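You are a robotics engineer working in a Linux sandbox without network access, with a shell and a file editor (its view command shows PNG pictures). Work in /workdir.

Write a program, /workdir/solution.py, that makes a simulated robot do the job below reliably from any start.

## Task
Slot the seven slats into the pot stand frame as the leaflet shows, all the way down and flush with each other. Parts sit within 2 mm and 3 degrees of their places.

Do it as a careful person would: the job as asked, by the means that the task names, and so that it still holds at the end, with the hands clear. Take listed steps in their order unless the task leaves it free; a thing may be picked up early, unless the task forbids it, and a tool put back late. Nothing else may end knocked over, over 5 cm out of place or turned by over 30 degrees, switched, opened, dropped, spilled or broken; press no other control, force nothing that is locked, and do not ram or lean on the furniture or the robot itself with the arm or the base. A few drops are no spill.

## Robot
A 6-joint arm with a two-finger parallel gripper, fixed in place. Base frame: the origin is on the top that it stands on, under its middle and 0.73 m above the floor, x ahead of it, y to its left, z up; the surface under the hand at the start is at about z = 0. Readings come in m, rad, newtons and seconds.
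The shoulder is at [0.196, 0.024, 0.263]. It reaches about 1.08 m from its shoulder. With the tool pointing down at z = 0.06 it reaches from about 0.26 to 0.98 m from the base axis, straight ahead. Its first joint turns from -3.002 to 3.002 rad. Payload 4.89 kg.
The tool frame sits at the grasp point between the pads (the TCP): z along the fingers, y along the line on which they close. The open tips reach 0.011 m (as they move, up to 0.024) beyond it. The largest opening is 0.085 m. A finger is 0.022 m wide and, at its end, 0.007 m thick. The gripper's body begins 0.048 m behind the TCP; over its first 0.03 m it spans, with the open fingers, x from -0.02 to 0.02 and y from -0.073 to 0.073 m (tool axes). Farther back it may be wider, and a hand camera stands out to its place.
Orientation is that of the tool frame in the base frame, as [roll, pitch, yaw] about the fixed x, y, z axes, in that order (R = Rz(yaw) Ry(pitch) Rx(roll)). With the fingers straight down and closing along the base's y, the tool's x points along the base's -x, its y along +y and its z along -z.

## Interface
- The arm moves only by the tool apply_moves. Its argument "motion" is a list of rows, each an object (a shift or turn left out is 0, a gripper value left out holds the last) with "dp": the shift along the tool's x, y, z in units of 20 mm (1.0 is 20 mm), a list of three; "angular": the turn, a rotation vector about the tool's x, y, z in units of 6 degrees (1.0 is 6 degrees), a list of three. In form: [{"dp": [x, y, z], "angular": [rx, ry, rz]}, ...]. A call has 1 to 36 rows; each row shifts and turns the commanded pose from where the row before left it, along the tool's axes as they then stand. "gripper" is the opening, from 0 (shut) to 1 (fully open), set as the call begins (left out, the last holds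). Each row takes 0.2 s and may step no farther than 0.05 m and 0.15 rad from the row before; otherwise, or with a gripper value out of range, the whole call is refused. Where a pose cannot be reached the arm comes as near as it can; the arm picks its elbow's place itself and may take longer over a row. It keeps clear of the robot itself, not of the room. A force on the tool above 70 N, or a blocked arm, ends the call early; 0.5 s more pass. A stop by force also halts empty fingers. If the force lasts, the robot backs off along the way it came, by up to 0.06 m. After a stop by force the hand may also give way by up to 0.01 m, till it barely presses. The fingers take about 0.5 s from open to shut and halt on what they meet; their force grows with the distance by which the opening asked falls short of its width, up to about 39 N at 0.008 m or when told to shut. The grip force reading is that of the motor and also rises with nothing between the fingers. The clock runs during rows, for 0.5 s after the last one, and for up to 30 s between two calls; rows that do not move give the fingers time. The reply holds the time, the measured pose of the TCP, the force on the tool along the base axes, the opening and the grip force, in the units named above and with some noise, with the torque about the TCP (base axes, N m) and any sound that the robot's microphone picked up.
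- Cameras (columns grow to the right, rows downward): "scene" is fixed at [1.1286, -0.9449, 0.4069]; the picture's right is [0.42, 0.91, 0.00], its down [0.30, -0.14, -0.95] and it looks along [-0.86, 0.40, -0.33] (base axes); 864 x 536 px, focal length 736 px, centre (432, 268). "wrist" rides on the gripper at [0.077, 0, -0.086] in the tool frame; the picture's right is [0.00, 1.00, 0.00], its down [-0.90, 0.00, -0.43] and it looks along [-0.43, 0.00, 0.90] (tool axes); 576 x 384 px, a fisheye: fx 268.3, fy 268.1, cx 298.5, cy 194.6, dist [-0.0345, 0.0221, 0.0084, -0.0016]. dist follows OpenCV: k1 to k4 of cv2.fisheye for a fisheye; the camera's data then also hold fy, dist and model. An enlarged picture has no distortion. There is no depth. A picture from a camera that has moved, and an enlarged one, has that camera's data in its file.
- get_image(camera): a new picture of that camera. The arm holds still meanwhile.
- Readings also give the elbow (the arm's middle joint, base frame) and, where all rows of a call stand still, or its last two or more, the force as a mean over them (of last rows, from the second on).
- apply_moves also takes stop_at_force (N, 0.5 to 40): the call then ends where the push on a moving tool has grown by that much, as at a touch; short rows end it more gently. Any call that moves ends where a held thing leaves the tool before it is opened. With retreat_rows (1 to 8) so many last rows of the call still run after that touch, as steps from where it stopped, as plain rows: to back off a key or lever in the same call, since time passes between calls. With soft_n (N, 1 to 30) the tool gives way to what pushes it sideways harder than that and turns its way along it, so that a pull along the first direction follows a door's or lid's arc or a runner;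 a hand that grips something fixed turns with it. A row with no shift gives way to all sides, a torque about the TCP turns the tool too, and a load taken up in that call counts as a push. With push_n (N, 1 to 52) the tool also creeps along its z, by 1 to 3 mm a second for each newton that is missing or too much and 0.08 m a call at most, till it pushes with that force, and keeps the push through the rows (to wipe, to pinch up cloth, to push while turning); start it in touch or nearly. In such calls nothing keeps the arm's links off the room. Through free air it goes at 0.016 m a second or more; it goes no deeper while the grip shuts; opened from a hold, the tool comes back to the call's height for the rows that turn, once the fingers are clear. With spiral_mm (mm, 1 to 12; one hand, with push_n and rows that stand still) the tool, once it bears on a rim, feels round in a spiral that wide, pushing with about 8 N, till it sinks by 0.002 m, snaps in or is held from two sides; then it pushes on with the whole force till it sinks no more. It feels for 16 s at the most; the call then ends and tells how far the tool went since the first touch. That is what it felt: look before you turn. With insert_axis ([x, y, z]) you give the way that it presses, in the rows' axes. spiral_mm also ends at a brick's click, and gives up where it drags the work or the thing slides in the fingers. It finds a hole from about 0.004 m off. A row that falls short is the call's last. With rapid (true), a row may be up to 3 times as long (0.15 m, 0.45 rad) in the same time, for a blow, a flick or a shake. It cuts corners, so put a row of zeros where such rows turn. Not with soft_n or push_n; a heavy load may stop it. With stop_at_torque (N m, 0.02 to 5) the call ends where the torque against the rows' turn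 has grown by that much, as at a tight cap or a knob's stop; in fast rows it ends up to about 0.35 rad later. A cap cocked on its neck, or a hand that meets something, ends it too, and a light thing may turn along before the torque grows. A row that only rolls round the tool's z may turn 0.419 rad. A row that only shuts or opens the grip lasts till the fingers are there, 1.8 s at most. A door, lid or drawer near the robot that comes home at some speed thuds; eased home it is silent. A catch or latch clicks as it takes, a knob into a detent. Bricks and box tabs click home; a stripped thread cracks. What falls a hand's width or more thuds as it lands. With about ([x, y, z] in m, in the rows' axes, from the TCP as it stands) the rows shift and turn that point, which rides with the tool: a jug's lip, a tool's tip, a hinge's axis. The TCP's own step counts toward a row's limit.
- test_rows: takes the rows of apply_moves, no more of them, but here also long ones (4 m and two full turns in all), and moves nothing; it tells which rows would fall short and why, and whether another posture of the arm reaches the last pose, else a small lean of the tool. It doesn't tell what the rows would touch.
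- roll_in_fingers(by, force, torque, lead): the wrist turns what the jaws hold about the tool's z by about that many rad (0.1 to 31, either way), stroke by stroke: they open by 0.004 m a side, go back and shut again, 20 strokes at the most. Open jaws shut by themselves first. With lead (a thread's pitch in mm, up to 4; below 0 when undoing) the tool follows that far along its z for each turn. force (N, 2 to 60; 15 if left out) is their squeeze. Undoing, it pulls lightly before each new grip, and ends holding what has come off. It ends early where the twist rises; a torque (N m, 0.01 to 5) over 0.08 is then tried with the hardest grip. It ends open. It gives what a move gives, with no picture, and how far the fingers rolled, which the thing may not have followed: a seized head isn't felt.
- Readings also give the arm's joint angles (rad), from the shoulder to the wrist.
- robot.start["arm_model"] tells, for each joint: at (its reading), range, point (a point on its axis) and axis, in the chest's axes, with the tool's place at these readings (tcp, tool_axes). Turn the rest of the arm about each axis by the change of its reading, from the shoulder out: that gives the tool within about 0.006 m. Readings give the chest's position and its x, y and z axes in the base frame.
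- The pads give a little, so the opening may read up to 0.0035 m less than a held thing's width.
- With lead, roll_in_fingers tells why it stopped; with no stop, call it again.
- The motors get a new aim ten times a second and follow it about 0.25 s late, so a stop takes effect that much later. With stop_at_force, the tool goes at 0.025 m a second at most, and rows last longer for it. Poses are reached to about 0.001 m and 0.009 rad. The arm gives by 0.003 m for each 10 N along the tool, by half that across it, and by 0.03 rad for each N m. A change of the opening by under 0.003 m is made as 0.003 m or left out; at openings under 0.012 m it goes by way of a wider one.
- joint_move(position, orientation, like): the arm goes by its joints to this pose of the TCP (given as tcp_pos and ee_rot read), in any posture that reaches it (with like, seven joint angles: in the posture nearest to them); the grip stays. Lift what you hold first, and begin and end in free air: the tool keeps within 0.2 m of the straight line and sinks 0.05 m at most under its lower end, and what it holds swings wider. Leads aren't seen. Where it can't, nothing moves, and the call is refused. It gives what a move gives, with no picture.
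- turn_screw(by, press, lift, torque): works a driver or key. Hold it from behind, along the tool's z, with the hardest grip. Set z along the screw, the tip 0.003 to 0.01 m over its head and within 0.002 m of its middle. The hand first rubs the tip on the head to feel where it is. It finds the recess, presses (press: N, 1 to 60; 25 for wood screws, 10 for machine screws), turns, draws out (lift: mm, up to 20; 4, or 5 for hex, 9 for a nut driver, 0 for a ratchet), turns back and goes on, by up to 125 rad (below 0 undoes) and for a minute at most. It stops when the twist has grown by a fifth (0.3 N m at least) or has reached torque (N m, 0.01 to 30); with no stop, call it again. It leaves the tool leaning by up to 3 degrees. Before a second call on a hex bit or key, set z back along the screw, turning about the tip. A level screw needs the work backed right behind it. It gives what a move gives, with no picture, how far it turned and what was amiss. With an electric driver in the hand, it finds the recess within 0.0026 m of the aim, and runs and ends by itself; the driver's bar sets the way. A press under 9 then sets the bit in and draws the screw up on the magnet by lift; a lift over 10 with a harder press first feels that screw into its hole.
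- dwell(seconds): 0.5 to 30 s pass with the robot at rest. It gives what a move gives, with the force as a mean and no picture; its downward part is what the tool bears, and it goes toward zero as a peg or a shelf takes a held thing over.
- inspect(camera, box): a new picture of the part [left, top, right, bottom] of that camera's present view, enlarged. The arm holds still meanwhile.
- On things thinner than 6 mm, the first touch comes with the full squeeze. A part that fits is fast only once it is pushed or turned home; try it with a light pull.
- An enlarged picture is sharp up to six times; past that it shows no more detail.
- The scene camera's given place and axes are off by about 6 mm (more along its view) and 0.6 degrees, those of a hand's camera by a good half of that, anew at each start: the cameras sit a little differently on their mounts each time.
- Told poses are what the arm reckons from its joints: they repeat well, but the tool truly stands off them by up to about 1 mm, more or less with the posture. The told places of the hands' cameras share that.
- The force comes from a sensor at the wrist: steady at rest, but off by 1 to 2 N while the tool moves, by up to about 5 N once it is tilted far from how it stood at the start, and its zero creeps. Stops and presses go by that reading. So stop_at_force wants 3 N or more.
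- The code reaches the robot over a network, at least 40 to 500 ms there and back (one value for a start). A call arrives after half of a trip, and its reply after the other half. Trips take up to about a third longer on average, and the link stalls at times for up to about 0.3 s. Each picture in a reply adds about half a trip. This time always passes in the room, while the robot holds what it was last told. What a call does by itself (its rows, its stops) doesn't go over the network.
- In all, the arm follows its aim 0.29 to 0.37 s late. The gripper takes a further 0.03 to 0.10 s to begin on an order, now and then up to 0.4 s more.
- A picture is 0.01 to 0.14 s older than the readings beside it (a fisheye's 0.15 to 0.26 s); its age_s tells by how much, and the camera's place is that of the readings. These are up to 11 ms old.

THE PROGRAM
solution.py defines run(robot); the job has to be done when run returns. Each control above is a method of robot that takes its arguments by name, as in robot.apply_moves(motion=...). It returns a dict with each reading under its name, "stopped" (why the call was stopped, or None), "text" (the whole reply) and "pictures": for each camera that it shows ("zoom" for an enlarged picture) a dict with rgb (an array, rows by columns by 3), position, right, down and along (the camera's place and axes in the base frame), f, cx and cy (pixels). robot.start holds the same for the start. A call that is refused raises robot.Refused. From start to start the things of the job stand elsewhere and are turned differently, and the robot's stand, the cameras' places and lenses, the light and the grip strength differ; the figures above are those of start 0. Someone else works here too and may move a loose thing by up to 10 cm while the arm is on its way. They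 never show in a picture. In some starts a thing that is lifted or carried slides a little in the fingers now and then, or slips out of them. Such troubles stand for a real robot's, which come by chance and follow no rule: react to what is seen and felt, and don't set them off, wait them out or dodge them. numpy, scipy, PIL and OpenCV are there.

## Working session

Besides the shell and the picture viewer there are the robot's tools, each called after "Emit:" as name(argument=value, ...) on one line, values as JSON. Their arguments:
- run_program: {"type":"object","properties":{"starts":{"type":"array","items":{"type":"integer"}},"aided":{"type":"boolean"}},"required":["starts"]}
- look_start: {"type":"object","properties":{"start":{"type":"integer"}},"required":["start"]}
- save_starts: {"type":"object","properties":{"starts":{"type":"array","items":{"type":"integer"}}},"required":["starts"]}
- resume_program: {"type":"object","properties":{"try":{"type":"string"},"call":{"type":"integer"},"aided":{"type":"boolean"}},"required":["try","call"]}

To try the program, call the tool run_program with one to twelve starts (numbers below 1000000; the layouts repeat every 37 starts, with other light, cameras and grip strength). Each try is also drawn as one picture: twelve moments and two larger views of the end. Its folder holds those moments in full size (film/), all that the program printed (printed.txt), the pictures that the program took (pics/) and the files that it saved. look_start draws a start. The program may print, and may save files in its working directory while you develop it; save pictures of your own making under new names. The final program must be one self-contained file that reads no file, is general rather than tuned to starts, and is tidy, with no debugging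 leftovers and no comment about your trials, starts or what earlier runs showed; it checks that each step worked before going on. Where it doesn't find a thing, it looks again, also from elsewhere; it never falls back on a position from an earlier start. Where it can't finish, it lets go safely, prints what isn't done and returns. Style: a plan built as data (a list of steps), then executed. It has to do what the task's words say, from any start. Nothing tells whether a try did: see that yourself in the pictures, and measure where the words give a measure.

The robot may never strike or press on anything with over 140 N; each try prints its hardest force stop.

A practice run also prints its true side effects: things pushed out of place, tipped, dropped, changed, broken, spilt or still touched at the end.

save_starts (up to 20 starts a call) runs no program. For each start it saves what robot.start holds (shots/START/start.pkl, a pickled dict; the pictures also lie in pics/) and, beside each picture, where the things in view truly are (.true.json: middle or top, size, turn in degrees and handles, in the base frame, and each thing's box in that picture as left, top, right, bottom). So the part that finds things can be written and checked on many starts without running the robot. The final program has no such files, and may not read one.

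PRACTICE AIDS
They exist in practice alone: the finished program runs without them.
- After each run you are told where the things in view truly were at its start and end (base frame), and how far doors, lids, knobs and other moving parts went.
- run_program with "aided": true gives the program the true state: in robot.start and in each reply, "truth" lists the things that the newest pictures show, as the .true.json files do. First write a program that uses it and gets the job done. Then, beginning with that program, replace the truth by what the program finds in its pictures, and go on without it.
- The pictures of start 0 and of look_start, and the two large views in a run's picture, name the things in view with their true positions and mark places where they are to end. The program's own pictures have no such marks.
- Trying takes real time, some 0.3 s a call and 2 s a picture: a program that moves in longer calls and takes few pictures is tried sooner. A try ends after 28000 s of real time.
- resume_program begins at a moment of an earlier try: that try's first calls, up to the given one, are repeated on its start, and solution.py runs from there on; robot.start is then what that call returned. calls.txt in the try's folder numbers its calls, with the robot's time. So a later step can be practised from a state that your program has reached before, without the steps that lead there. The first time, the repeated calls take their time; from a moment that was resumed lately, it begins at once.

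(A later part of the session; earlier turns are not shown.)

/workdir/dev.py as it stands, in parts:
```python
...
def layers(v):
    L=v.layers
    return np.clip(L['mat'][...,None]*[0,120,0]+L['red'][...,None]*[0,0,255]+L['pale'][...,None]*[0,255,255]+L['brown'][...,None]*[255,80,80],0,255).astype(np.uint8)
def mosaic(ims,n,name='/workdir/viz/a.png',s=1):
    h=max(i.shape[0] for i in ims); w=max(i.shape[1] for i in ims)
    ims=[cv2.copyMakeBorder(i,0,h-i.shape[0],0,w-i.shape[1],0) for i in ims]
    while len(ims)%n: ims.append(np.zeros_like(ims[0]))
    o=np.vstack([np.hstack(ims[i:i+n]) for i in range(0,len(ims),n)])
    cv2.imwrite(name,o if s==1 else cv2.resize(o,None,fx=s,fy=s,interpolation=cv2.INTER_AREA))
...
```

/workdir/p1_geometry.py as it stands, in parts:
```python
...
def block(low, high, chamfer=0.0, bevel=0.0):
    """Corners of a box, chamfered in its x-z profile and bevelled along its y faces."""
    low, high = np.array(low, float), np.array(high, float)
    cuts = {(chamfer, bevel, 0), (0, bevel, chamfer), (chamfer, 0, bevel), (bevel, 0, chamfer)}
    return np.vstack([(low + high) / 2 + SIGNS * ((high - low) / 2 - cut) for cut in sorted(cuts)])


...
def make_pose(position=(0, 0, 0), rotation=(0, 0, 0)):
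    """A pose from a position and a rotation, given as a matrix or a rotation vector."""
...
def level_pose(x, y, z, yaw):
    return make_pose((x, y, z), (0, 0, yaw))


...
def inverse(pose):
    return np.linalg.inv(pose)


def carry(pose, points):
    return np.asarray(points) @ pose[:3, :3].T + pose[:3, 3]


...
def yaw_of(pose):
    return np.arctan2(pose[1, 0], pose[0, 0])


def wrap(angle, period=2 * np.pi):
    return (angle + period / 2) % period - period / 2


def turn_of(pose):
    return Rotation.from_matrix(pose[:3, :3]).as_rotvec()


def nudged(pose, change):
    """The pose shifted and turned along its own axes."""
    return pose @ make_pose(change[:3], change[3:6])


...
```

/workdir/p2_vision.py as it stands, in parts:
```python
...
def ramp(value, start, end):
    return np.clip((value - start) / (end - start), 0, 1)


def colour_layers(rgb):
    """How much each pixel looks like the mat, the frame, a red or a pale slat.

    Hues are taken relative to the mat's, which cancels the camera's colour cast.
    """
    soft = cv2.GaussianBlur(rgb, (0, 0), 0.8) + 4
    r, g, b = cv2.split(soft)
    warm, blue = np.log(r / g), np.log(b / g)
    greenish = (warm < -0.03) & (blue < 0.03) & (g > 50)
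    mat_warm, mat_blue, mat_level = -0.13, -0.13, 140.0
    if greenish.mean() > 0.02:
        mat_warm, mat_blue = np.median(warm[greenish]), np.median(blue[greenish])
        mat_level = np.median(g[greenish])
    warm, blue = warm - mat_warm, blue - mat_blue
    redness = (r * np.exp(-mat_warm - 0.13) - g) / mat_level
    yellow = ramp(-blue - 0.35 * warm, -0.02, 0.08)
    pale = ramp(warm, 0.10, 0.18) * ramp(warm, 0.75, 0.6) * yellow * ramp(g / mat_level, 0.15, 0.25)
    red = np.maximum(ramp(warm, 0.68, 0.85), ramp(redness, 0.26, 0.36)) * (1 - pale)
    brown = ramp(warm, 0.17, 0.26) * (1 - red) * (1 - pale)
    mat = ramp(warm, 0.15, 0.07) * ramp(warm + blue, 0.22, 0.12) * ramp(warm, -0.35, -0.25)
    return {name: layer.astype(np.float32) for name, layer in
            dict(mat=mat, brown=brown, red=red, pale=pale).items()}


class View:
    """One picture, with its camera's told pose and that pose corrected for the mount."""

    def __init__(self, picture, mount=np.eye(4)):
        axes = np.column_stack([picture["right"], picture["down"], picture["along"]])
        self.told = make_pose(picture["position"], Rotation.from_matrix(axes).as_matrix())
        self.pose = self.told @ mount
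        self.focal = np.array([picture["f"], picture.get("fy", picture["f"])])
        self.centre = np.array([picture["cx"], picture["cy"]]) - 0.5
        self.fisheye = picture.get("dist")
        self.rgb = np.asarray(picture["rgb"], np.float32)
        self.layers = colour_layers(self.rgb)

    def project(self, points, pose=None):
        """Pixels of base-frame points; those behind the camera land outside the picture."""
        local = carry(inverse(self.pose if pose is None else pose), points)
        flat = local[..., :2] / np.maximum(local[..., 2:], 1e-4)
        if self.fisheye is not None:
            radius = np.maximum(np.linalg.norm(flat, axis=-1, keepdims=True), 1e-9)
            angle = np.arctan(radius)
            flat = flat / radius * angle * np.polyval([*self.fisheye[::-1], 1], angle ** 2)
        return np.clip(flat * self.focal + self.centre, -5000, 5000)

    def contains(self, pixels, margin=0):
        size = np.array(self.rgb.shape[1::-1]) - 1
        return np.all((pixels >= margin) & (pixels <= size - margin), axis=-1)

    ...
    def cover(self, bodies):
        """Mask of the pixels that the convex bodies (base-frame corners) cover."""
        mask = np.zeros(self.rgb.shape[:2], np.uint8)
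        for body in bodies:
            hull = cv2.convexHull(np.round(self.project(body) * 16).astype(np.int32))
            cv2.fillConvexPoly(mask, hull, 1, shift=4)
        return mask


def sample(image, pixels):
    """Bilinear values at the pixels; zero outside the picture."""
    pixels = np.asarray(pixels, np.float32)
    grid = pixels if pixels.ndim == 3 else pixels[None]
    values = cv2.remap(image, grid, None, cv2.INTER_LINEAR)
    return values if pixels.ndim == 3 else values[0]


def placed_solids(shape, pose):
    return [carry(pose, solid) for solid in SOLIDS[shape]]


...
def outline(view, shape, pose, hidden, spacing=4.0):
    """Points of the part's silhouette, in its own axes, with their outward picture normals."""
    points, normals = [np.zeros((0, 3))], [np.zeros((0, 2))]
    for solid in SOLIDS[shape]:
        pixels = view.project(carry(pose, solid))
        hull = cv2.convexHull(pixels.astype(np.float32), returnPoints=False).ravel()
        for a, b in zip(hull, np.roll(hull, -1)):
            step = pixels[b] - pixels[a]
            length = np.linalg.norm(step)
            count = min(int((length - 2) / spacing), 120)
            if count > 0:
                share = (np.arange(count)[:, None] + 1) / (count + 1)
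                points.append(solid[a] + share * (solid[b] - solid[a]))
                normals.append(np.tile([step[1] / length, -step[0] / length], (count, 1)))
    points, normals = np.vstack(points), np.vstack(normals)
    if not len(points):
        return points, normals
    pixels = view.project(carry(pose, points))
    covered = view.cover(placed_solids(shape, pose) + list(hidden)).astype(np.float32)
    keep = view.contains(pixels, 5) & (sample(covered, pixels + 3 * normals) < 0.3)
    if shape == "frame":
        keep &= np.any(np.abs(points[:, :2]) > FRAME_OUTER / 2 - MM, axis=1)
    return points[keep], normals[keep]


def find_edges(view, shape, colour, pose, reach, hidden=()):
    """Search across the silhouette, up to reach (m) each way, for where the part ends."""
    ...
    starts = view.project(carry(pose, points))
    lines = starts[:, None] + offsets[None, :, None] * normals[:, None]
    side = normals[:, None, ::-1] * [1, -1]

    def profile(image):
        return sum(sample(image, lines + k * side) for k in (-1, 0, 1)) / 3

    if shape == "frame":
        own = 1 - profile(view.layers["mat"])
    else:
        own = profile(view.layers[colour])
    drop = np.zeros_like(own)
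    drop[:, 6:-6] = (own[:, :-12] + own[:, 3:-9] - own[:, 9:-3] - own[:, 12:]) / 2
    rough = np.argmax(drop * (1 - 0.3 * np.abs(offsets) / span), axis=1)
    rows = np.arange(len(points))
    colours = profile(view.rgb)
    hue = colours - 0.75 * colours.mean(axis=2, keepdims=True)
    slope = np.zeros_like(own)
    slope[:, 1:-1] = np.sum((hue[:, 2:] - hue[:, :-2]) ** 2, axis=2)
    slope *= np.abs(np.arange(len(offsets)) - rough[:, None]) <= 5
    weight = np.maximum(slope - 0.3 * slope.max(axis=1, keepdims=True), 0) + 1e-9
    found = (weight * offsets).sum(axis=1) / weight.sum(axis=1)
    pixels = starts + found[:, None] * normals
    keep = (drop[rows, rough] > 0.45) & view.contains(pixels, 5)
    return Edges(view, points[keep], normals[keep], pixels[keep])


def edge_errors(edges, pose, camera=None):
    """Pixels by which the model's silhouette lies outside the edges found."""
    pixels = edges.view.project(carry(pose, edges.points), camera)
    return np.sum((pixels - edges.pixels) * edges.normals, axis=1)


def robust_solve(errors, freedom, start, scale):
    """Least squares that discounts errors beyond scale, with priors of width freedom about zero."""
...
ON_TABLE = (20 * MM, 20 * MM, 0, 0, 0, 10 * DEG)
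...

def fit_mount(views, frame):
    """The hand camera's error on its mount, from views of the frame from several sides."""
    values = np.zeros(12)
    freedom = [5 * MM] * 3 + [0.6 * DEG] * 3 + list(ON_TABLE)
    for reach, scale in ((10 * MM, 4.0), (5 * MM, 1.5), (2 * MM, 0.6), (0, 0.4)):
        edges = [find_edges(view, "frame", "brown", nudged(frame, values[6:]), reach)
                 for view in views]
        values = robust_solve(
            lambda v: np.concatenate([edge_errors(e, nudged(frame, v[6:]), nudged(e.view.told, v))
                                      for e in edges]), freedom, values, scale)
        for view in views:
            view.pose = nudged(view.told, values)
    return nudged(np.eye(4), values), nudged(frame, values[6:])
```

```bash
cd /workdir; python3 - <<'EOF'
s=open('p2_vision.py').read()
a=s.index('def colour_layers'); b=s.index('    def project(')
s=s[:a]+'''def colour_layers(rgb):
    """How much each pixel looks like the mat, the frame, a red or a pale slat.

    Hues are taken relative to the mat's, which cancels the camera's colour cast.
    """
    r, g, b = cv2.split(cv2.GaussianBlur(rgb, (0, 0), 0.8) + 4)
    warm, blue = np.log(r / g), np.log(b / g)
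    greenish = (warm < -0.03) & (blue < 0.03) & (g > 50)
    mat_warm, mat_blue, mat_level = -0.13, -0.13, 140.0
    if greenish.mean() > 0.02:
        mat_warm, mat_blue = np.median(warm[greenish]), np.median(blue[greenish])
        mat_level = np.median(g[greenish])
    warm, blue, level = warm - mat_warm, blue - mat_blue, g / mat_level
    redness = (np.exp(warm - 0.13) - 1) * level
    mat = ramp(warm, 0.15, 0.07) * ramp(warm + blue, 0.22, 0.12) * ramp(warm, -0.35, -0.25)
    pale = (ramp(warm, 0.08, 0.15) * ramp(warm, 0.75, 0.6) * ramp(level, 0.15, 0.25)
            * ramp(-blue - 0.5 * warm, -0.10, -0.02))
    red = np.maximum(ramp(warm, 0.55, 0.75), ramp(redness, 0.14, 0.30)) * (1 - pale)
    brown = (1 - mat) * (1 - pale) * ramp(warm, 0.9, 0.7) * ramp(level, 1.1, 0.8)
    return {name: layer.astype(np.float32) for name, layer in
            dict(mat=mat, brown=brown, red=red, pale=pale).items()}


def camera_pose(picture):
    axes = np.column_stack([picture["right"], picture["down"], picture["along"]])
    return make_pose(picture["position"], Rotation.from_matrix(axes).as_matrix())


class View:
    """One picture with its camera. Blockers are convex bodies that hide a part of it."""

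    def __init__(self, picture, pose, blockers=()):
        self.pose = pose
        self.focal = np.array([picture["f"], picture.get("fy", picture["f"])])
        self.centre = np.array([picture["cx"], picture["cy"]]) - 0.5
        self.fisheye = picture.get("dist")
        self.rgb = np.asarray(picture["rgb"], np.float32)
        self.layers = colour_layers(self.rgb)
        self.clear = 1 - self.cover(blockers)
        if self.fisheye is not None:
            rows, columns = np.indices(self.clear.shape)
            self.clear *= np.hypot(columns - self.centre[0], rows - self.centre[1]) < self.focal[0]

'''+s[b:]
s=s.replace('''        mask = np.zeros(self.rgb.shape[:2], np.uint8)
''','''        mask = np.zeros(self.rgb.shape[:2], np.float32)
''')
s=s.replace('''    covered = view.cover(placed_solids(shape, pose) + list(hidden)).astype(np.float32)
    keep = view.contains(pixels, 5) & (sample(covered, pixels + 3 * normals) < 0.3)
''','''    beyond = view.clear * (1 - view.cover(placed_solids(shape, pose) + list(hidden)))
    keep = (view.contains(pixels, 5) & (sample(beyond, pixels + 3 * normals) > 0.7)
            & (sample(view.clear, pixels - 2 * normals) > 0.7))
''')
s=s.replace('''    if shape == "frame":
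        own = 1 - profile(view.layers["mat"])
    else:
        own = profile(view.layers[colour])
''','''    own = 1 - profile(view.layers["mat"])
    if shape != "frame":
        own = (own + profile(view.layers[colour])) / 2
''')
s=s.replace("keep = (drop[rows, rough] > 0.45)","keep = (drop[rows, rough] > 0.25)")
a=s.index('def fit_mount')
s=s[:a]+'''def fit_mount(views, frame):
    """The hand camera's error on its mount, and the frame's pose, from several views of it."""
    told = [view.pose for view in views]
    values = np.zeros(12)
    freedom = [5 * MM] * 3 + [0.6 * DEG] * 3 + list(ON_TABLE)
    for reach, scale in ((10 * MM, 4.0), (5 * MM, 1.5), (2 * MM, 0.6), (0, 0.4)):
        edges = [find_edges(view, "frame", "brown", nudged(frame, values[6:]), reach)
                 for view in views]
        values = robust_solve(
            lambda v: np.concatenate([edge_errors(e, nudged(frame, v[6:]), nudged(camera, v))
                                      for e, camera in zip(edges, told)]), freedom, values, scale)
        for view, camera in zip(views, told):
            view.pose = nudged(camera, values)
    return nudged(np.eye(4), values), nudged(frame, values[6:])


class TopMap:
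    """The table around a point as seen from above, carved from one or more views."""

    def __init__(self, views, centre, half_width, cell, heights=(2 * MM, 11 * MM)):
        ticks = np.arange(-half_width, half_width, cell)
        x, y = np.meshgrid(centre[0] + ticks, centre[1] + ticks)
        self.origin, self.cell = np.array([x[0, 0], y[0, 0]]), cell
        self.layers = {name: np.zeros(x.shape, np.float32) for name in views[0].layers}
        self.seen = np.zeros(x.shape, np.float32)
        for view in views:
            pixels = [view.project(np.dstack([x, y, np.full_like(x, z)])) for z in heights]
            seen = np.min([sample(view.clear, p) for p in pixels], axis=0)
            self.seen += seen
            for name, layer in view.layers.items():
                merge = np.max if name == "mat" else np.min
                self.layers[name] += seen * merge([sample(layer, p) for p in pixels], axis=0)
        for layer in self.layers.values():
            layer /= np.maximum(self.seen, 1)

    def cells(self, points):
        return (np.asarray(points)[..., :2] - self.origin) / self.cell

    def search(self, template, count):
        """Best places (score, x, y, yaw) for a template: (image, weight, points) triples."""
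        radius = int(max(np.linalg.norm(p, axis=1).max() for _, _, p in template) / self.cell) + 2
        best = np.full(self.seen.shape, -np.inf, np.float32)
        best_yaw = np.zeros_like(best)
        for yaw in np.arange(0, np.pi, 4 * DEG):
            score = np.zeros_like(best)
            for image, weights, points in template:
                kernel = np.zeros((2 * radius + 1,) * 2, np.float32)
                turned = points @ level_pose(0, 0, 0, yaw)[:2, :2].T
                columns, rows = np.round(turned / self.cell).astype(int).T + radius
                np.add.at(kernel, (rows, columns), weights)
                score += cv2.filter2D(image, -1, kernel, borderType=cv2.BORDER_CONSTANT)
            best_yaw[score > best] = yaw
            best = np.maximum(best, score)
        places = []
        for _ in range(count):
            row, column = np.unravel_index(np.argmax(best), best.shape)
            x, y = self.origin + self.cell * np.array([column, row])
            places.append((float(best[row, column]), x, y, float(best_yaw[row, column])))
            cv2.circle(best, (int(column), int(row)), int(18 * MM / self.cell), -1, -1)
        return places


def patch(x_range, y_range, step=2 * MM):
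    """Points filling a rectangle and its mirror images about both axes."""
    x, y = np.meshgrid(*[np.arange(low, high + 1e-6, step) for low, high in (x_range, y_range)])
    points = np.column_stack([x.ravel(), y.ravel()])
    return np.vstack([points * signs for signs in itertools.product((-1, 1), repeat=2)])


def weighted(image, *shares):
    """A template entry from (share, points) pairs; each share is spread over its points."""
    weights = np.concatenate([np.full(len(points), share / len(points)) for share, points in shares])
    return image, weights, np.vstack([points for _, points in shares])


def frame_places(top):
    """Where a dark ring of the frame's size stands on the mat."""
    (ox, oy), (ix, iy) = FRAME_OUTER / 2, FRAME_INNER / 2
    walls = [patch((0, ox - 4 * MM), (iy + 6 * MM, oy - 4 * MM)),
             patch((ix + 6 * MM, ox - 4 * MM), (0, oy - 4 * MM))]
    around = [patch((0, ox), (oy + 6 * MM, oy + 14 * MM)), patch((ox + 6 * MM, ox + 14 * MM), (0, oy)),
              patch((0, ix - 6 * MM), (0, iy - 6 * MM), 4 * MM)]
    template = [weighted(top.layers["brown"], *[(0.25, p) for p in walls]),
                weighted(top.layers["mat"], *zip((0.2, 0.2, 0.1), around))]
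    return [(score, level_pose(x, y, HEIGHT / 2, yaw)) for score, x, y, yaw in top.search(template, 3)]


def slat_places(top, size, colour, count=4):
    """Where a bar of the slat's colour and length lies."""
    half = LENGTH[size] / 2
    body, tips = patch((0, half - 4 * MM), (0, 2 * MM)), patch((half - 16 * MM, half - 4 * MM), (0, 2 * MM))
    flanks, caps = patch((0, half), (17 * MM, 19 * MM)), patch((half + 6 * MM, half + 16 * MM), (0, 2 * MM))
    template = [weighted(top.layers[colour], (0.45, body), (0.3, tips), (-0.3, flanks), (-0.35, caps)),
                weighted(top.layers["mat"], (0.2, flanks), (0.05, caps))]
    return [(score, level_pose(x, y, HEIGHT / 2, yaw)) for score, x, y, yaw in top.search(template, count)]


'''
open('p2_vision.py','w').write(s)
EOF
cat > p3_hand.py <<'EOF'
# ------------------------------------------------------------------ the arm and hand

FULL_OPENING = 85 * MM
CAMERA_IN_TOOL = (77 * MM, 0, -86 * MM)
WIDE_BOX = [125, 10, 471, 366]
CLOSE_BOX = [160, 15, 436, 300]


def tip_reach(opening):
    """How far the finger tips stand beyond the TCP."""
    return float(np.interp(opening, np.array([17, 29, 42, 85]) * MM, np.array([24.3, 23.6, 22.2, 11]) * MM))


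def gripper_bodies(opening):
    """The gripper's fingers, links and palm as convex bodies in the tool's axes."""
    tip, inner = tip_reach(opening), opening / 2
    finger = block((-12 * MM, inner, tip - 40 * MM), (12 * MM, inner + 15 * MM, tip + MM))
    links = np.vstack([block((-20 * MM, inner + MM, tip - 44 * MM), (20 * MM, inner + 24 * MM, tip - 32 * MM)),
                       block((-20 * MM, 9 * MM, -62 * MM), (20 * MM, 72 * MM, -44 * MM))])
    palm = block((-30 * MM, -45 * MM, -80 * MM), (22 * MM, 45 * MM, -50 * MM))
    return [finger, links, finger * [1, -1, 1], links * [1, -1, 1], palm]


def tool_pose(position, yaw, lean=(0, 0, 0)):
    """The tool pointing down with its x along yaw, then leaned by a level rotation vector."""
    return make_pose(position, lean) @ level_pose(0, 0, 0, yaw) @ FLIP


def lean_of(pose):
    """The level rotation vector that takes straight down to the tool's z."""
    axis = np.cross([0, 0, -1], pose[:3, 2])
    size = np.linalg.norm(axis)
    return axis / max(size, 1e-9) * np.arctan2(size, -pose[2, 2])


class Hand:
    """Moves the tool along straight lines, works the fingers and takes pictures."""

    def __init__(self, robot):
        self.robot = robot
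        self.reading = robot.start
        self.aim = self.pose
        seen = inverse(self.pose) @ camera_pose(robot.start["pictures"]["wrist"])
        self.mount = make_pose(CAMERA_IN_TOOL, seen[:3, :3])
        model = robot.start["arm_model"]
        points, axes = np.array(model["point"]), np.array(model["axis"])
        across = np.eye(3) - np.outer(axes[1], axes[1])
        self.hub = points[0] + robot.start["chest position"]
        self.arm_length = sum(np.linalg.norm(across @ (points[b] - points[a])) for a, b in ((1, 3), (3, 4)))
        self.side_offset = abs((points[5] - points[0]) @ axes[1])
        self.wrist_offset = np.linalg.norm(across @ (points[6] - points[4]) - (
            (points[6] - points[4]) @ axes[6]) * axes[6])
        self.hand_length = (np.array(model["tcp"]) - points[5]) @ axes[6]

    @property
    def pose(self):
        turn = Rotation.from_euler("xyz", self.reading["ee_rot"]).as_matrix()
        return make_pose(self.reading["tcp_pos"], turn)

    @property
    def opening(self):
        return self.reading["width"]

    def outward(self, position):
        """Level direction from the first joint to the position."""
        away = np.append((position - self.hub)[:2], 0)
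        return away / np.linalg.norm(away)

    def inward_yaw(self, position):
        away = self.outward(position)
        return np.arctan2(-away[1], -away[0])

    def twist(self, pose):
        """The tool's yaw from the middle of the wrist's range, where the camera faces the base."""
        upright = make_pose(rotation=-lean_of(pose)) @ pose
        return wrap(yaw_of(upright) - self.inward_yaw(pose[:3, 3]))

    def slack(self, pose):
        """How far the arm is from being fully stretched at this tool pose."""
        wrist = pose[:3, 3] - self.hand_length * pose[:3, 2] - self.hub
        out = np.sqrt(max(wrist[0] ** 2 + wrist[1] ** 2 - self.side_offset ** 2, 0))
        lean = np.arctan2(pose[:3, 2] @ self.outward(pose[:3, 3]), -pose[2, 2])
        return self.arm_length - np.hypot(out - self.wrist_offset * np.cos(lean),
                                          wrist[2] - self.wrist_offset * np.sin(lean))

    def path(self, start, goal, step):
        """Poses along a straight line, turning the way round that the wrist allows."""
        leans, twists = [lean_of(p) for p in (start, goal)], [self.twist(p) for p in (start, goal)]
        swing = abs(wrap(self.inward_yaw(goal[:3, 3]) - self.inward_yaw(start[:3, 3])))
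        turn = abs(twists[1] - twists[0]) + np.linalg.norm(leans[1] - leans[0]) + 1.5 * swing
        count = int(np.ceil(max(np.linalg.norm(goal[:3, 3] - start[:3, 3]) / step, turn / 0.13, 1)))
        poses = []
        for share in np.arange(1, count + 1) / count:
            position, twist, lean = [a + share * (b - a) for a, b in
                                     ((start[:3, 3], goal[:3, 3]), twists, leans)]
            poses.append(tool_pose(position, twist + self.inward_yaw(position), lean))
        return poses

    def move(self, *goals, step=30 * MM, opening=None, settle=0, touch=None):
        """Go through the goals; with touch, only until that force is felt. True if it got there."""
        poses = [self.aim]
        for goal in goals:
            poses += self.path(poses[-1], goal, step)
        poses += [poses[-1]] * settle
        options = {} if opening is None else {"gripper": opening / FULL_OPENING}
        if touch:
            options["stop_at_force"] = touch
        for first in range(0, len(poses) - 1, 36):
            leg = poses[first:first + 37]
            changes = [inverse(a) @ b for a, b in zip(leg, leg[1:])]
            rows = [{"dp": (c[:3, 3] / (20 * MM)).tolist(), "angular": (turn_of(c) / (6 * DEG)).tolist()}
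                    for c in changes]
            self.reading = self.robot.apply_moves(motion=rows, **options)
            miss = inverse(leg[-1]) @ self.pose
            if (self.reading["stopped"] or np.linalg.norm(miss[:3, 3]) > 5 * MM
                    or np.linalg.norm(turn_of(miss)) > 2.5 * DEG):
                self.aim = self.pose
                return False
            self.aim = leg[-1]
        return True

    def set_opening(self, opening):
        self.move(opening=opening, settle=1)

    def look(self, box=None):
        """A view from the hand camera: all of it, or the box enlarged."""
        if box is None:
            picture = self.robot.get_image(camera="wrist")["pictures"]["wrist"]
        else:
            picture = self.robot.inspect(camera="wrist", box=box)["pictures"]["zoom"]
        bodies = [carry(self.pose, body) for body in gripper_bodies(self.opening)]
        return View(picture, self.pose @ self.mount, bodies)

    def look_from_room(self):
        picture = self.robot.get_image(camera="scene")["pictures"]["scene"]
        return View(picture, camera_pose(picture))


EOF
cat > t2.py <<'EOF'
exec(open('dev.py').read())
class Rb: pass
for s in range(37):
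    d=pickle.load(open(f'shots/{s}/start.pkl','rb'))
    if s==0:
        rb=Rb(); rb.start=d; h=Hand(rb); print(h.hub,h.arm_length,h.side_offset,h.wrist_offset,h.hand_length,h.twist(h.pose),d['joint angles'])
    tr=[t for t in json.load(open(f'shots/{s}/pics/000_scene.true.json'))['things'] if 'frame' in t['name']][0]
    p=d['pictures']['scene']; t0=time.time()
    v=View(p,camera_pose(p))
    top=TopMap([v],(0.06,0),1.1,0.005,(0.003,0.017))
    pl=frame_places(top)
    print(s,[(round(sc,2),np.round((P[:2,3]-tr['centre'][:2])*1000),round(wrap(yaw_of(P)/DEG-tr['yaw'],180))) for sc,P in pl],round(time.time()-t0,2))
EOF
python3 t2.py
```

```text
[ 0.06 -0.    0.26] 0.817024528148473 0.13395842 0.0999436540885382 0.24210647 1.1812898415333422 [-1.398, 0.311, 0.0, 1.58, 1.892, 1.573, -1.4]
0 [(0.84, array([-14.,   8.]), 1), (0.66, array([-14.,  38.]), -87), (0.65, array([1., 3.]), -3)] 0.76
1 [(0.61, array([ 69., 348.]), -2), (0.61, array([ 84., 338.]), -2), (0.6, array([-21.,  -2.]), 2)] 0.75
2 [(0.64, array([25., -2.]), -1), (0.59, array([ 60., -32.]), -1), (0.57, array([20., 28.]), -89)] 0.71
3 [(0.72, array([3., 8.]), -1), (0.56, array([28.,  8.]), 87), (0.55, array([ 38., -27.]), 3)] 0.71
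4 [(0.69, array([-17.,  -6.]), 0), (0.58, array([-57., 259.]), 16), (0.58, array([-47., 279.]), 16)] 0.7
5 [(0.72, array([2., 4.]), -1), (0.6, array([-18., -26.]), 3), (0.58, array([22., 39.]), 3)] 0.7
6 [(0.75, array([-13.,  -2.]), -1), (0.6, array([147., 153.]), 59), (0.59, array([-23.,  23.]), -89)] 0.7
7 [(0.82, array([-12., -10.]), 0), (0.63, array([-37., -10.]), 88), (0.62, array([-17., -30.]), 88)] 0.73
8 [(0.76, array([ 5., -9.]), -2), (0.63, array([30.,  1.]), 90), (0.61, array([10.,  6.]), 2)] 0.73
9 [(0.82, array([20., -9.]), 2), (0.63, array([ 25., -34.]), 90), (0.63, array([25.,  6.]), 2)] 0.71
10 [(0.71, array([ 9., -7.]), 0), (0.65, array([94., 88.]), 0), (0.62, array([ 64., 113.]), 0)] 0.7
11 [(0.84, array([-22.,  12.]), -2), (0.65, array([-27.,  37.]), -90), (0.64, array([3., 7.]), -90)] 0.71
12 [(0.74, array([-6., -0.]), -2), (0.62, array([-156.,  280.]), -18), (0.61, array([-121.,  115.]), -18)] 0.7
13 [(0.66, array([14.,  8.]), 0), (0.6, array([14., 38.]), 88), (0.59, array([ 49., -22.]), 0)] 0.69
14 [(0.61, array([103.,  70.]), 5), (0.61, array([173., 205.]), -75), (0.6, array([103.,  50.]), -75)] 0.7
15 [(0.72, array([-12., -12.]), 3), (0.62, array([-17.,  18.]), -89), (0.6, array([ 18., -12.]), -89)] 0.7
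16 [(0.75, array([-15., -10.]), -1), (0.65, array([ 15., -40.]), -1), (0.62, array([-560.,  705.]), -41)] 0.69
17 [(0.83, array([-10.,  -5.]), 1), (0.66, array([-35.,  -5.]), -87), (0.66, array([-10.,  20.]), 89)] 0.69
18 [(0.72, array([-16., -12.]), 2), (0.61, array([-16., -37.]), 90), (0.6, array([174., 233.]), -26)] 0.65
19 [(0.85, array([-30.,  12.]), -1), (0.71, array([-45.,  22.]), 3), (0.69, array([-60.,  32.]), 3)] 0.65
20 [(0.73, array([-1., 13.]), -1), (0.61, array([-241.,  143.]), 75), (0.6, array([-256.,  148.]), 71)] 0.68
21 [(0.88, array([16.,  4.]), -1), (0.67, array([ 1., -1.]), -1), (0.66, array([21., 29.]), -89)] 0.66
22 [(0.65, array([18., -0.]), -2), (0.58, array([68., 90.]), -74), (0.58, array([128., 230.]), 18)] 0.68
23 [(0.82, array([10., -2.]), 0), (0.63, array([ 65., -42.]), 4), (0.63, array([ 5., 28.]), -88)] 0.67
24 [(0.69, array([ 1., -1.]), -1), (0.58, array([-24.,  -6.]), -89), (0.55, array([ -4., -26.]), -89)] 0.66
25 [(0.76, array([15.,  4.]), -3), (0.62, array([  5., -21.]), 89), (0.62, array([-515.,  649.]), -27)] 0.66
26 [(0.82, array([-1.,  3.]), -1), (0.66, array([-26.,  -2.]), -89), (0.65, array([ -1., -22.]), 87)] 0.67
27 [(0.84, array([-23.,  -2.]), 1), (0.68, array([-8., -7.]), 1), (0.67, array([-3., 13.]), 89)] 0.67
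28 [(0.71, array([-8., -5.]), -2), (0.59, array([-433.,  760.]), 46), (0.57, array([ -8., -25.]), 90)] 0.67
29 [(0.78, array([-11.,  -0.]), -1), (0.63, array([-11.,  30.]), -89), (0.61, array([-566.,  595.]), 47)] 0.66
30 [(0.73, array([-22.,  16.]), -2), (0.61, array([-482.,  761.]), -30), (0.61, array([-497.,  741.]), 58)] 0.69
31 [(0.73, array([-28.,  11.]), 1), (0.65, array([-43.,  16.]), 1), (0.65, array([-58.,   6.]), 89)] 0.69
32 [(0.88, array([-13.,  -1.]), 0), (0.68, array([-18.,  24.]), -88), (0.68, array([-38.,  -1.]), -88)] 0.68
33 [(0.82, array([-7.,  2.]), 1), (0.66, array([-12.,  27.]), 89), (0.62, array([23.,  2.]), 89)] 0.67
34 [(0.72, array([ 35., -12.]), 3), (0.6, array([40.,  3.]), 3), (0.59, array([35., 18.]), -89)] 0.67
35 [(0.77, array([19., -0.]), -1), (0.64, array([24., 15.]), -1), (0.61, array([-81.,  70.]), -13)] 0.67
36 [(0.74, array([13.,  1.]), 3), (0.62, array([18., 16.]), 3), (0.61, array([53., 61.]), -1)] 0.68
```

```bash
cd /workdir; cat > t3.py <<'EOF'
exec(open('dev.py').read())
ims=[]
for s in (1,14):
    d=pickle.load(open(f'shots/{s}/start.pkl','rb'))
    p=d['pictures']['scene']
    v=View(p,camera_pose(p))
    top=TopMap([v],(0.3,-0.6),0.45,0.002,(0.003,0.017))
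    ims+=[layers(v),cv2.resize(layers(top),(536,536))]
mosaic(ims,2)
EOF
python3 t3.py
```

```text
(no output)
```

View /workdir/viz/a.png

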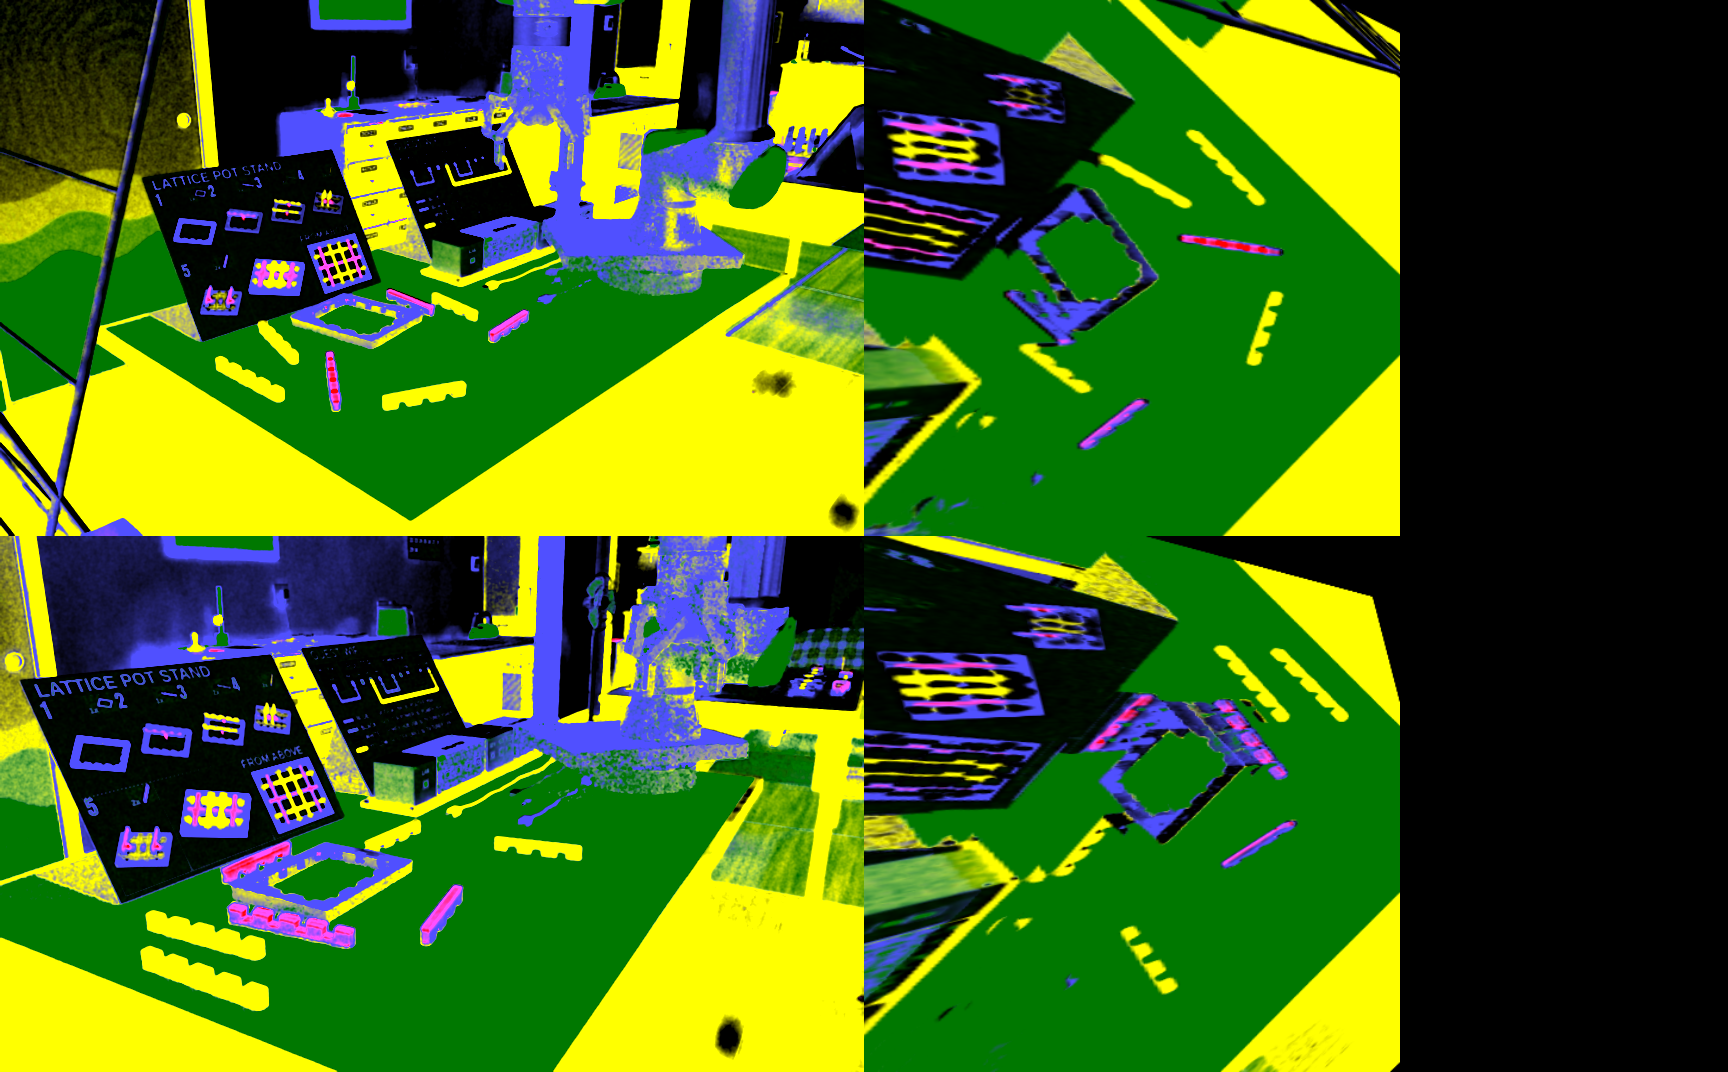

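```bash
cd /workdir; python3 - <<'EOF'
s=open('p2_vision.py').read()
s=s.replace("brown = (1 - mat) * (1 - pale) * ramp(warm, 0.9, 0.7) * ramp(level, 1.1, 0.8)","brown = (1 - mat) * (1 - pale * ramp(level, 0.45, 0.6)) * ramp(warm, 0.9, 0.7) * ramp(level, 1.1, 0.8)")
a=s.index('    def search(self')
s=s[:a]+'''    def search(self, template, count):
        """The best (score, pose) matches of a template, a list of (image, points).

        The score is the product of each image's mean at its points.
        """
        radius = int(max(np.linalg.norm(points, axis=1).max() for _, points in template) / self.cell) + 2
        best = np.zeros(self.seen.shape, np.float32)
        best_yaw = np.zeros_like(best)
        for yaw in np.arange(0, np.pi, 4 * DEG):
            score = np.ones_like(best)
            for image, points in template:
                kernel = np.zeros((2 * radius + 1,) * 2, np.float32)
                turned = points @ level_pose(0, 0, 0, yaw)[:2, :2].T
                columns, rows = np.round(turned / self.cell).astype(int).T + radius
                np.add.at(kernel, (rows, columns), 1 / len(points))
                score *= cv2.filter2D(image, -1, kernel, borderType=cv2.BORDER_CONSTANT)
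            best_yaw[score > best] = yaw
            best = np.maximum(best, score)
        places = []
        for _ in range(count):
            row, column = np.unravel_index(np.argmax(best), best.shape)
            x, y = self.origin + self.cell * np.array([column, row])
            places.append((float(best[row, column]), level_pose(x, y, HEIGHT / 2, best_yaw[row, column])))
            cv2.circle(best, (int(column), int(row)), int(18 * MM / self.cell), 0, -1)
        return places


def patch(x_range, y_range, step=2):
    """Points that fill a rectangle and its mirror images about both axes; ranges in mm."""
    x, y = np.meshgrid(*[np.arange(low, high + 0.1, step) for low, high in (x_range, y_range)])
    points = np.column_stack([x.ravel(), y.ravel()]) * MM
    return np.vstack([points * signs for signs in itertools.product((-1, 1), repeat=2)])


def frame_places(top, count=3):
    """Where a dark ring of the frame's size stands on the mat."""
    (ox, oy), (ix, iy) = FRAME_OUTER / 2 / MM, FRAME_INNER / 2 / MM
    walls = np.vstack([patch((0, ox - 4), (iy + 8, oy - 4)), patch((ix + 8, ox - 4), (0, iy + 8))])
    around = np.vstack([patch((0, ox), (oy + 6, oy + 14)), patch((ox + 6, ox + 14), (0, oy))])
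    hole = patch((0, ix - 6), (0, iy - 6), 4)
    brown, mat = top.layers["brown"], top.layers["mat"]
    return top.search([(brown, walls), (mat, around), (1 - brown, hole)], count)


def slat_places(top, size, colour, count=4):
    """Where a bar of the slat's colour and length lies, with other colours around it."""
    half = LENGTH[size] / 2 / MM
    tips = patch((half - 16, half - 4), (0, 2))
    body = np.vstack([patch((0, half - 4), (0, 2)), tips, tips])
    flanks, caps = patch((0, half), (17, 19)), patch((half + 6, half + 16), (0, 2))
    own = top.layers[colour]
    ground = np.maximum(top.layers["mat"], 0.6 * (1 - own) * (top.seen > 0.5)).astype(np.float32)
    return top.search([(own, body), (ground, flanks), (1 - own, caps)], count)


'''
open('p2_vision.py','w').write(s)
EOF
python3 t2.py | cut -c1-130
```

```text
[ 0.06 -0.    0.26] 0.817024528148473 0.13395842 0.0999436540885382 0.24210647 1.1812898415333422 [-1.398, 0.311, 0.0, 1.58, 1.892
0 [(0.79, array([-14.,   8.]), 1), (0.46, array([1., 3.]), 1), (0.46, array([-19.,  23.]), 1)] 1.02
1 [(0.64, array([-21.,   3.]), -2), (0.41, array([-21.,  28.]), -90), (0.36, array([4., 8.]), -90)] 1.02
2 [(0.62, array([25., -2.]), -1), (0.4, array([10.,  3.]), -1), (0.37, array([ 55., -27.]), -1)] 0.95
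3 [(0.85, array([ 3., 13.]), -1), (0.41, array([ 8., -2.]), -1), (0.36, array([-22.,  38.]), 3)] 0.94
4 [(0.7, array([-17.,  -6.]), 0), (0.34, array([-2., -1.]), -8), (0.32, array([-12., -31.]), -88)] 0.94
5 [(0.91, array([2., 4.]), -1), (0.47, array([-13.,   9.]), -1), (0.41, array([-48.,  44.]), -5)] 0.95
6 [(0.85, array([-13.,  -2.]), -1), (0.44, array([-28.,   8.]), -1), (0.41, array([-43.,  23.]), 3)] 0.92
7 [(0.91, array([-12.,  -5.]), 0), (0.47, array([3., 0.]), 0), (0.38, array([-7., 20.]), -88)] 1.0
8 [(0.92, array([ 5., -4.]), -2), (0.43, array([-10.,   1.]), 2), (0.42, array([20., -9.]), -2)] 1.01
9 [(0.9, array([20., -4.]), 2), (0.47, array([ 15., -19.]), 2), (0.38, array([35.,  6.]), 2)] 0.99
10 [(0.57, array([ 9., -7.]), 0), (0.37, array([94., 88.]), 0), (0.34, array([-21.,  -7.]), 88)] 1.02
11 [(0.92, array([-22.,  12.]), -2), (0.43, array([-7.,  7.]), 2), (0.41, array([-37.,  27.]), 2)] 1.02
12 [(0.92, array([-1., -0.]), -2), (0.47, array([  4., -15.]), -2), (0.43, array([-36.,  55.]), -2)] 1.02
13 [(0.76, array([14., 13.]), 0), (0.44, array([ 49., -17.]), 0), (0.41, array([29.,  3.]), 0)] 0.98
14 [(0.55, array([-17.,  15.]), 1), (0.4, array([108.,  70.]), 1), (0.34, array([-2.,  5.]), 1)] 1.03
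15 [(0.86, array([-7., -7.]), -1), (0.47, array([-22.,  -2.]), 3), (0.41, array([  3., -22.]), 3)] 1.04
16 [(0.67, array([-15.,  -5.]), -1), (0.43, array([-35.,  20.]), -1), (0.43, array([ 15., -35.]), 3)] 1.01
17 [(0.89, array([-5., -5.]), 1), (0.43, array([-20.,   5.]), 1), (0.41, array([ 10., -15.]), 1)] 1.01
18 [(0.85, array([-16., -12.]), 2), (0.44, array([-16.,  13.]), -86), (0.39, array([-41., -12.]), 90)] 1.02
19 [(0.85, array([-30.,  12.]), -1), (0.5, array([-45.,  22.]), 3), (0.43, array([-15.,   2.]), 3)] 1.02
20 [(0.79, array([-1., 13.]), -1), (0.38, array([-16.,  -7.]), 87), (0.36, array([14.,  8.]), -1)] 1.05
21 [(0.94, array([16.,  4.]), -1), (0.44, array([ 21., -11.]), 3), (0.4, array([ 6., 19.]), -1)] 1.01
22 [(0.69, array([18., -0.]), -2), (0.37, array([ 8., 15.]), -2), (0.35, array([ 48., -35.]), -2)] 0.98
23 [(0.91, array([10.,  3.]), 0), (0.44, array([25., -2.]), 0), (0.41, array([-5., 13.]), 0)] 1.0
24 [(0.84, array([-4., -1.]), -1), (0.42, array([11.,  4.]), -1), (0.4, array([26., 24.]), -1)] 0.97
25 [(0.84, array([10.,  4.]), 1), (0.41, array([25.,  9.]), 1), (0.39, array([ 15., -11.]), 5)] 0.99
26 [(0.88, array([-1.,  3.]), -1), (0.4, array([-11., -12.]), -1), (0.39, array([-16.,   8.]), 7)] 1.01
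27 [(0.84, array([-23.,  -2.]), 1), (0.43, array([-8., -7.]), 5), (0.41, array([-3., 13.]), 89)] 1.01
28 [(0.82, array([-3., -0.]), -2), (0.37, array([-18., -15.]), -2), (0.37, array([ 7., 15.]), -2)] 0.96
29 [(0.94, array([-11.,   5.]), -1), (0.45, array([ -6., -10.]), -1), (0.4, array([ 14., -20.]), 3)] 0.96
30 [(0.87, array([-17.,  11.]), -2), (0.47, array([-27.,  26.]), -2), (0.43, array([ 18., -39.]), 6)] 0.99
31 [(0.74, array([-28.,  11.]), 1), (0.53, array([-43.,  16.]), 1), (0.47, array([-13.,   6.]), 1)] 0.97
32 [(0.91, array([-13.,  -1.]), 0), (0.43, array([  2., -11.]), 4), (0.42, array([17.,  4.]), 88)] 0.97
33 [(0.94, array([-7.,  2.]), 1), (0.48, array([ 8., -3.]), 1), (0.42, array([-2., 17.]), 9)] 0.92
34 [(0.65, array([35., -7.]), 3), (0.41, array([ 5., 13.]), 3), (0.4, array([ 50., -12.]), -1)] 0.97
35 [(0.87, array([24.,  5.]), -1), (0.48, array([ 19., -10.]), 3), (0.43, array([29., 20.]), 3)] 0.97
36 [(0.69, array([18.,  6.]), 3), (0.46, array([13., -9.]), 3), (0.36, array([23., 21.]), 3)] 1.0
```

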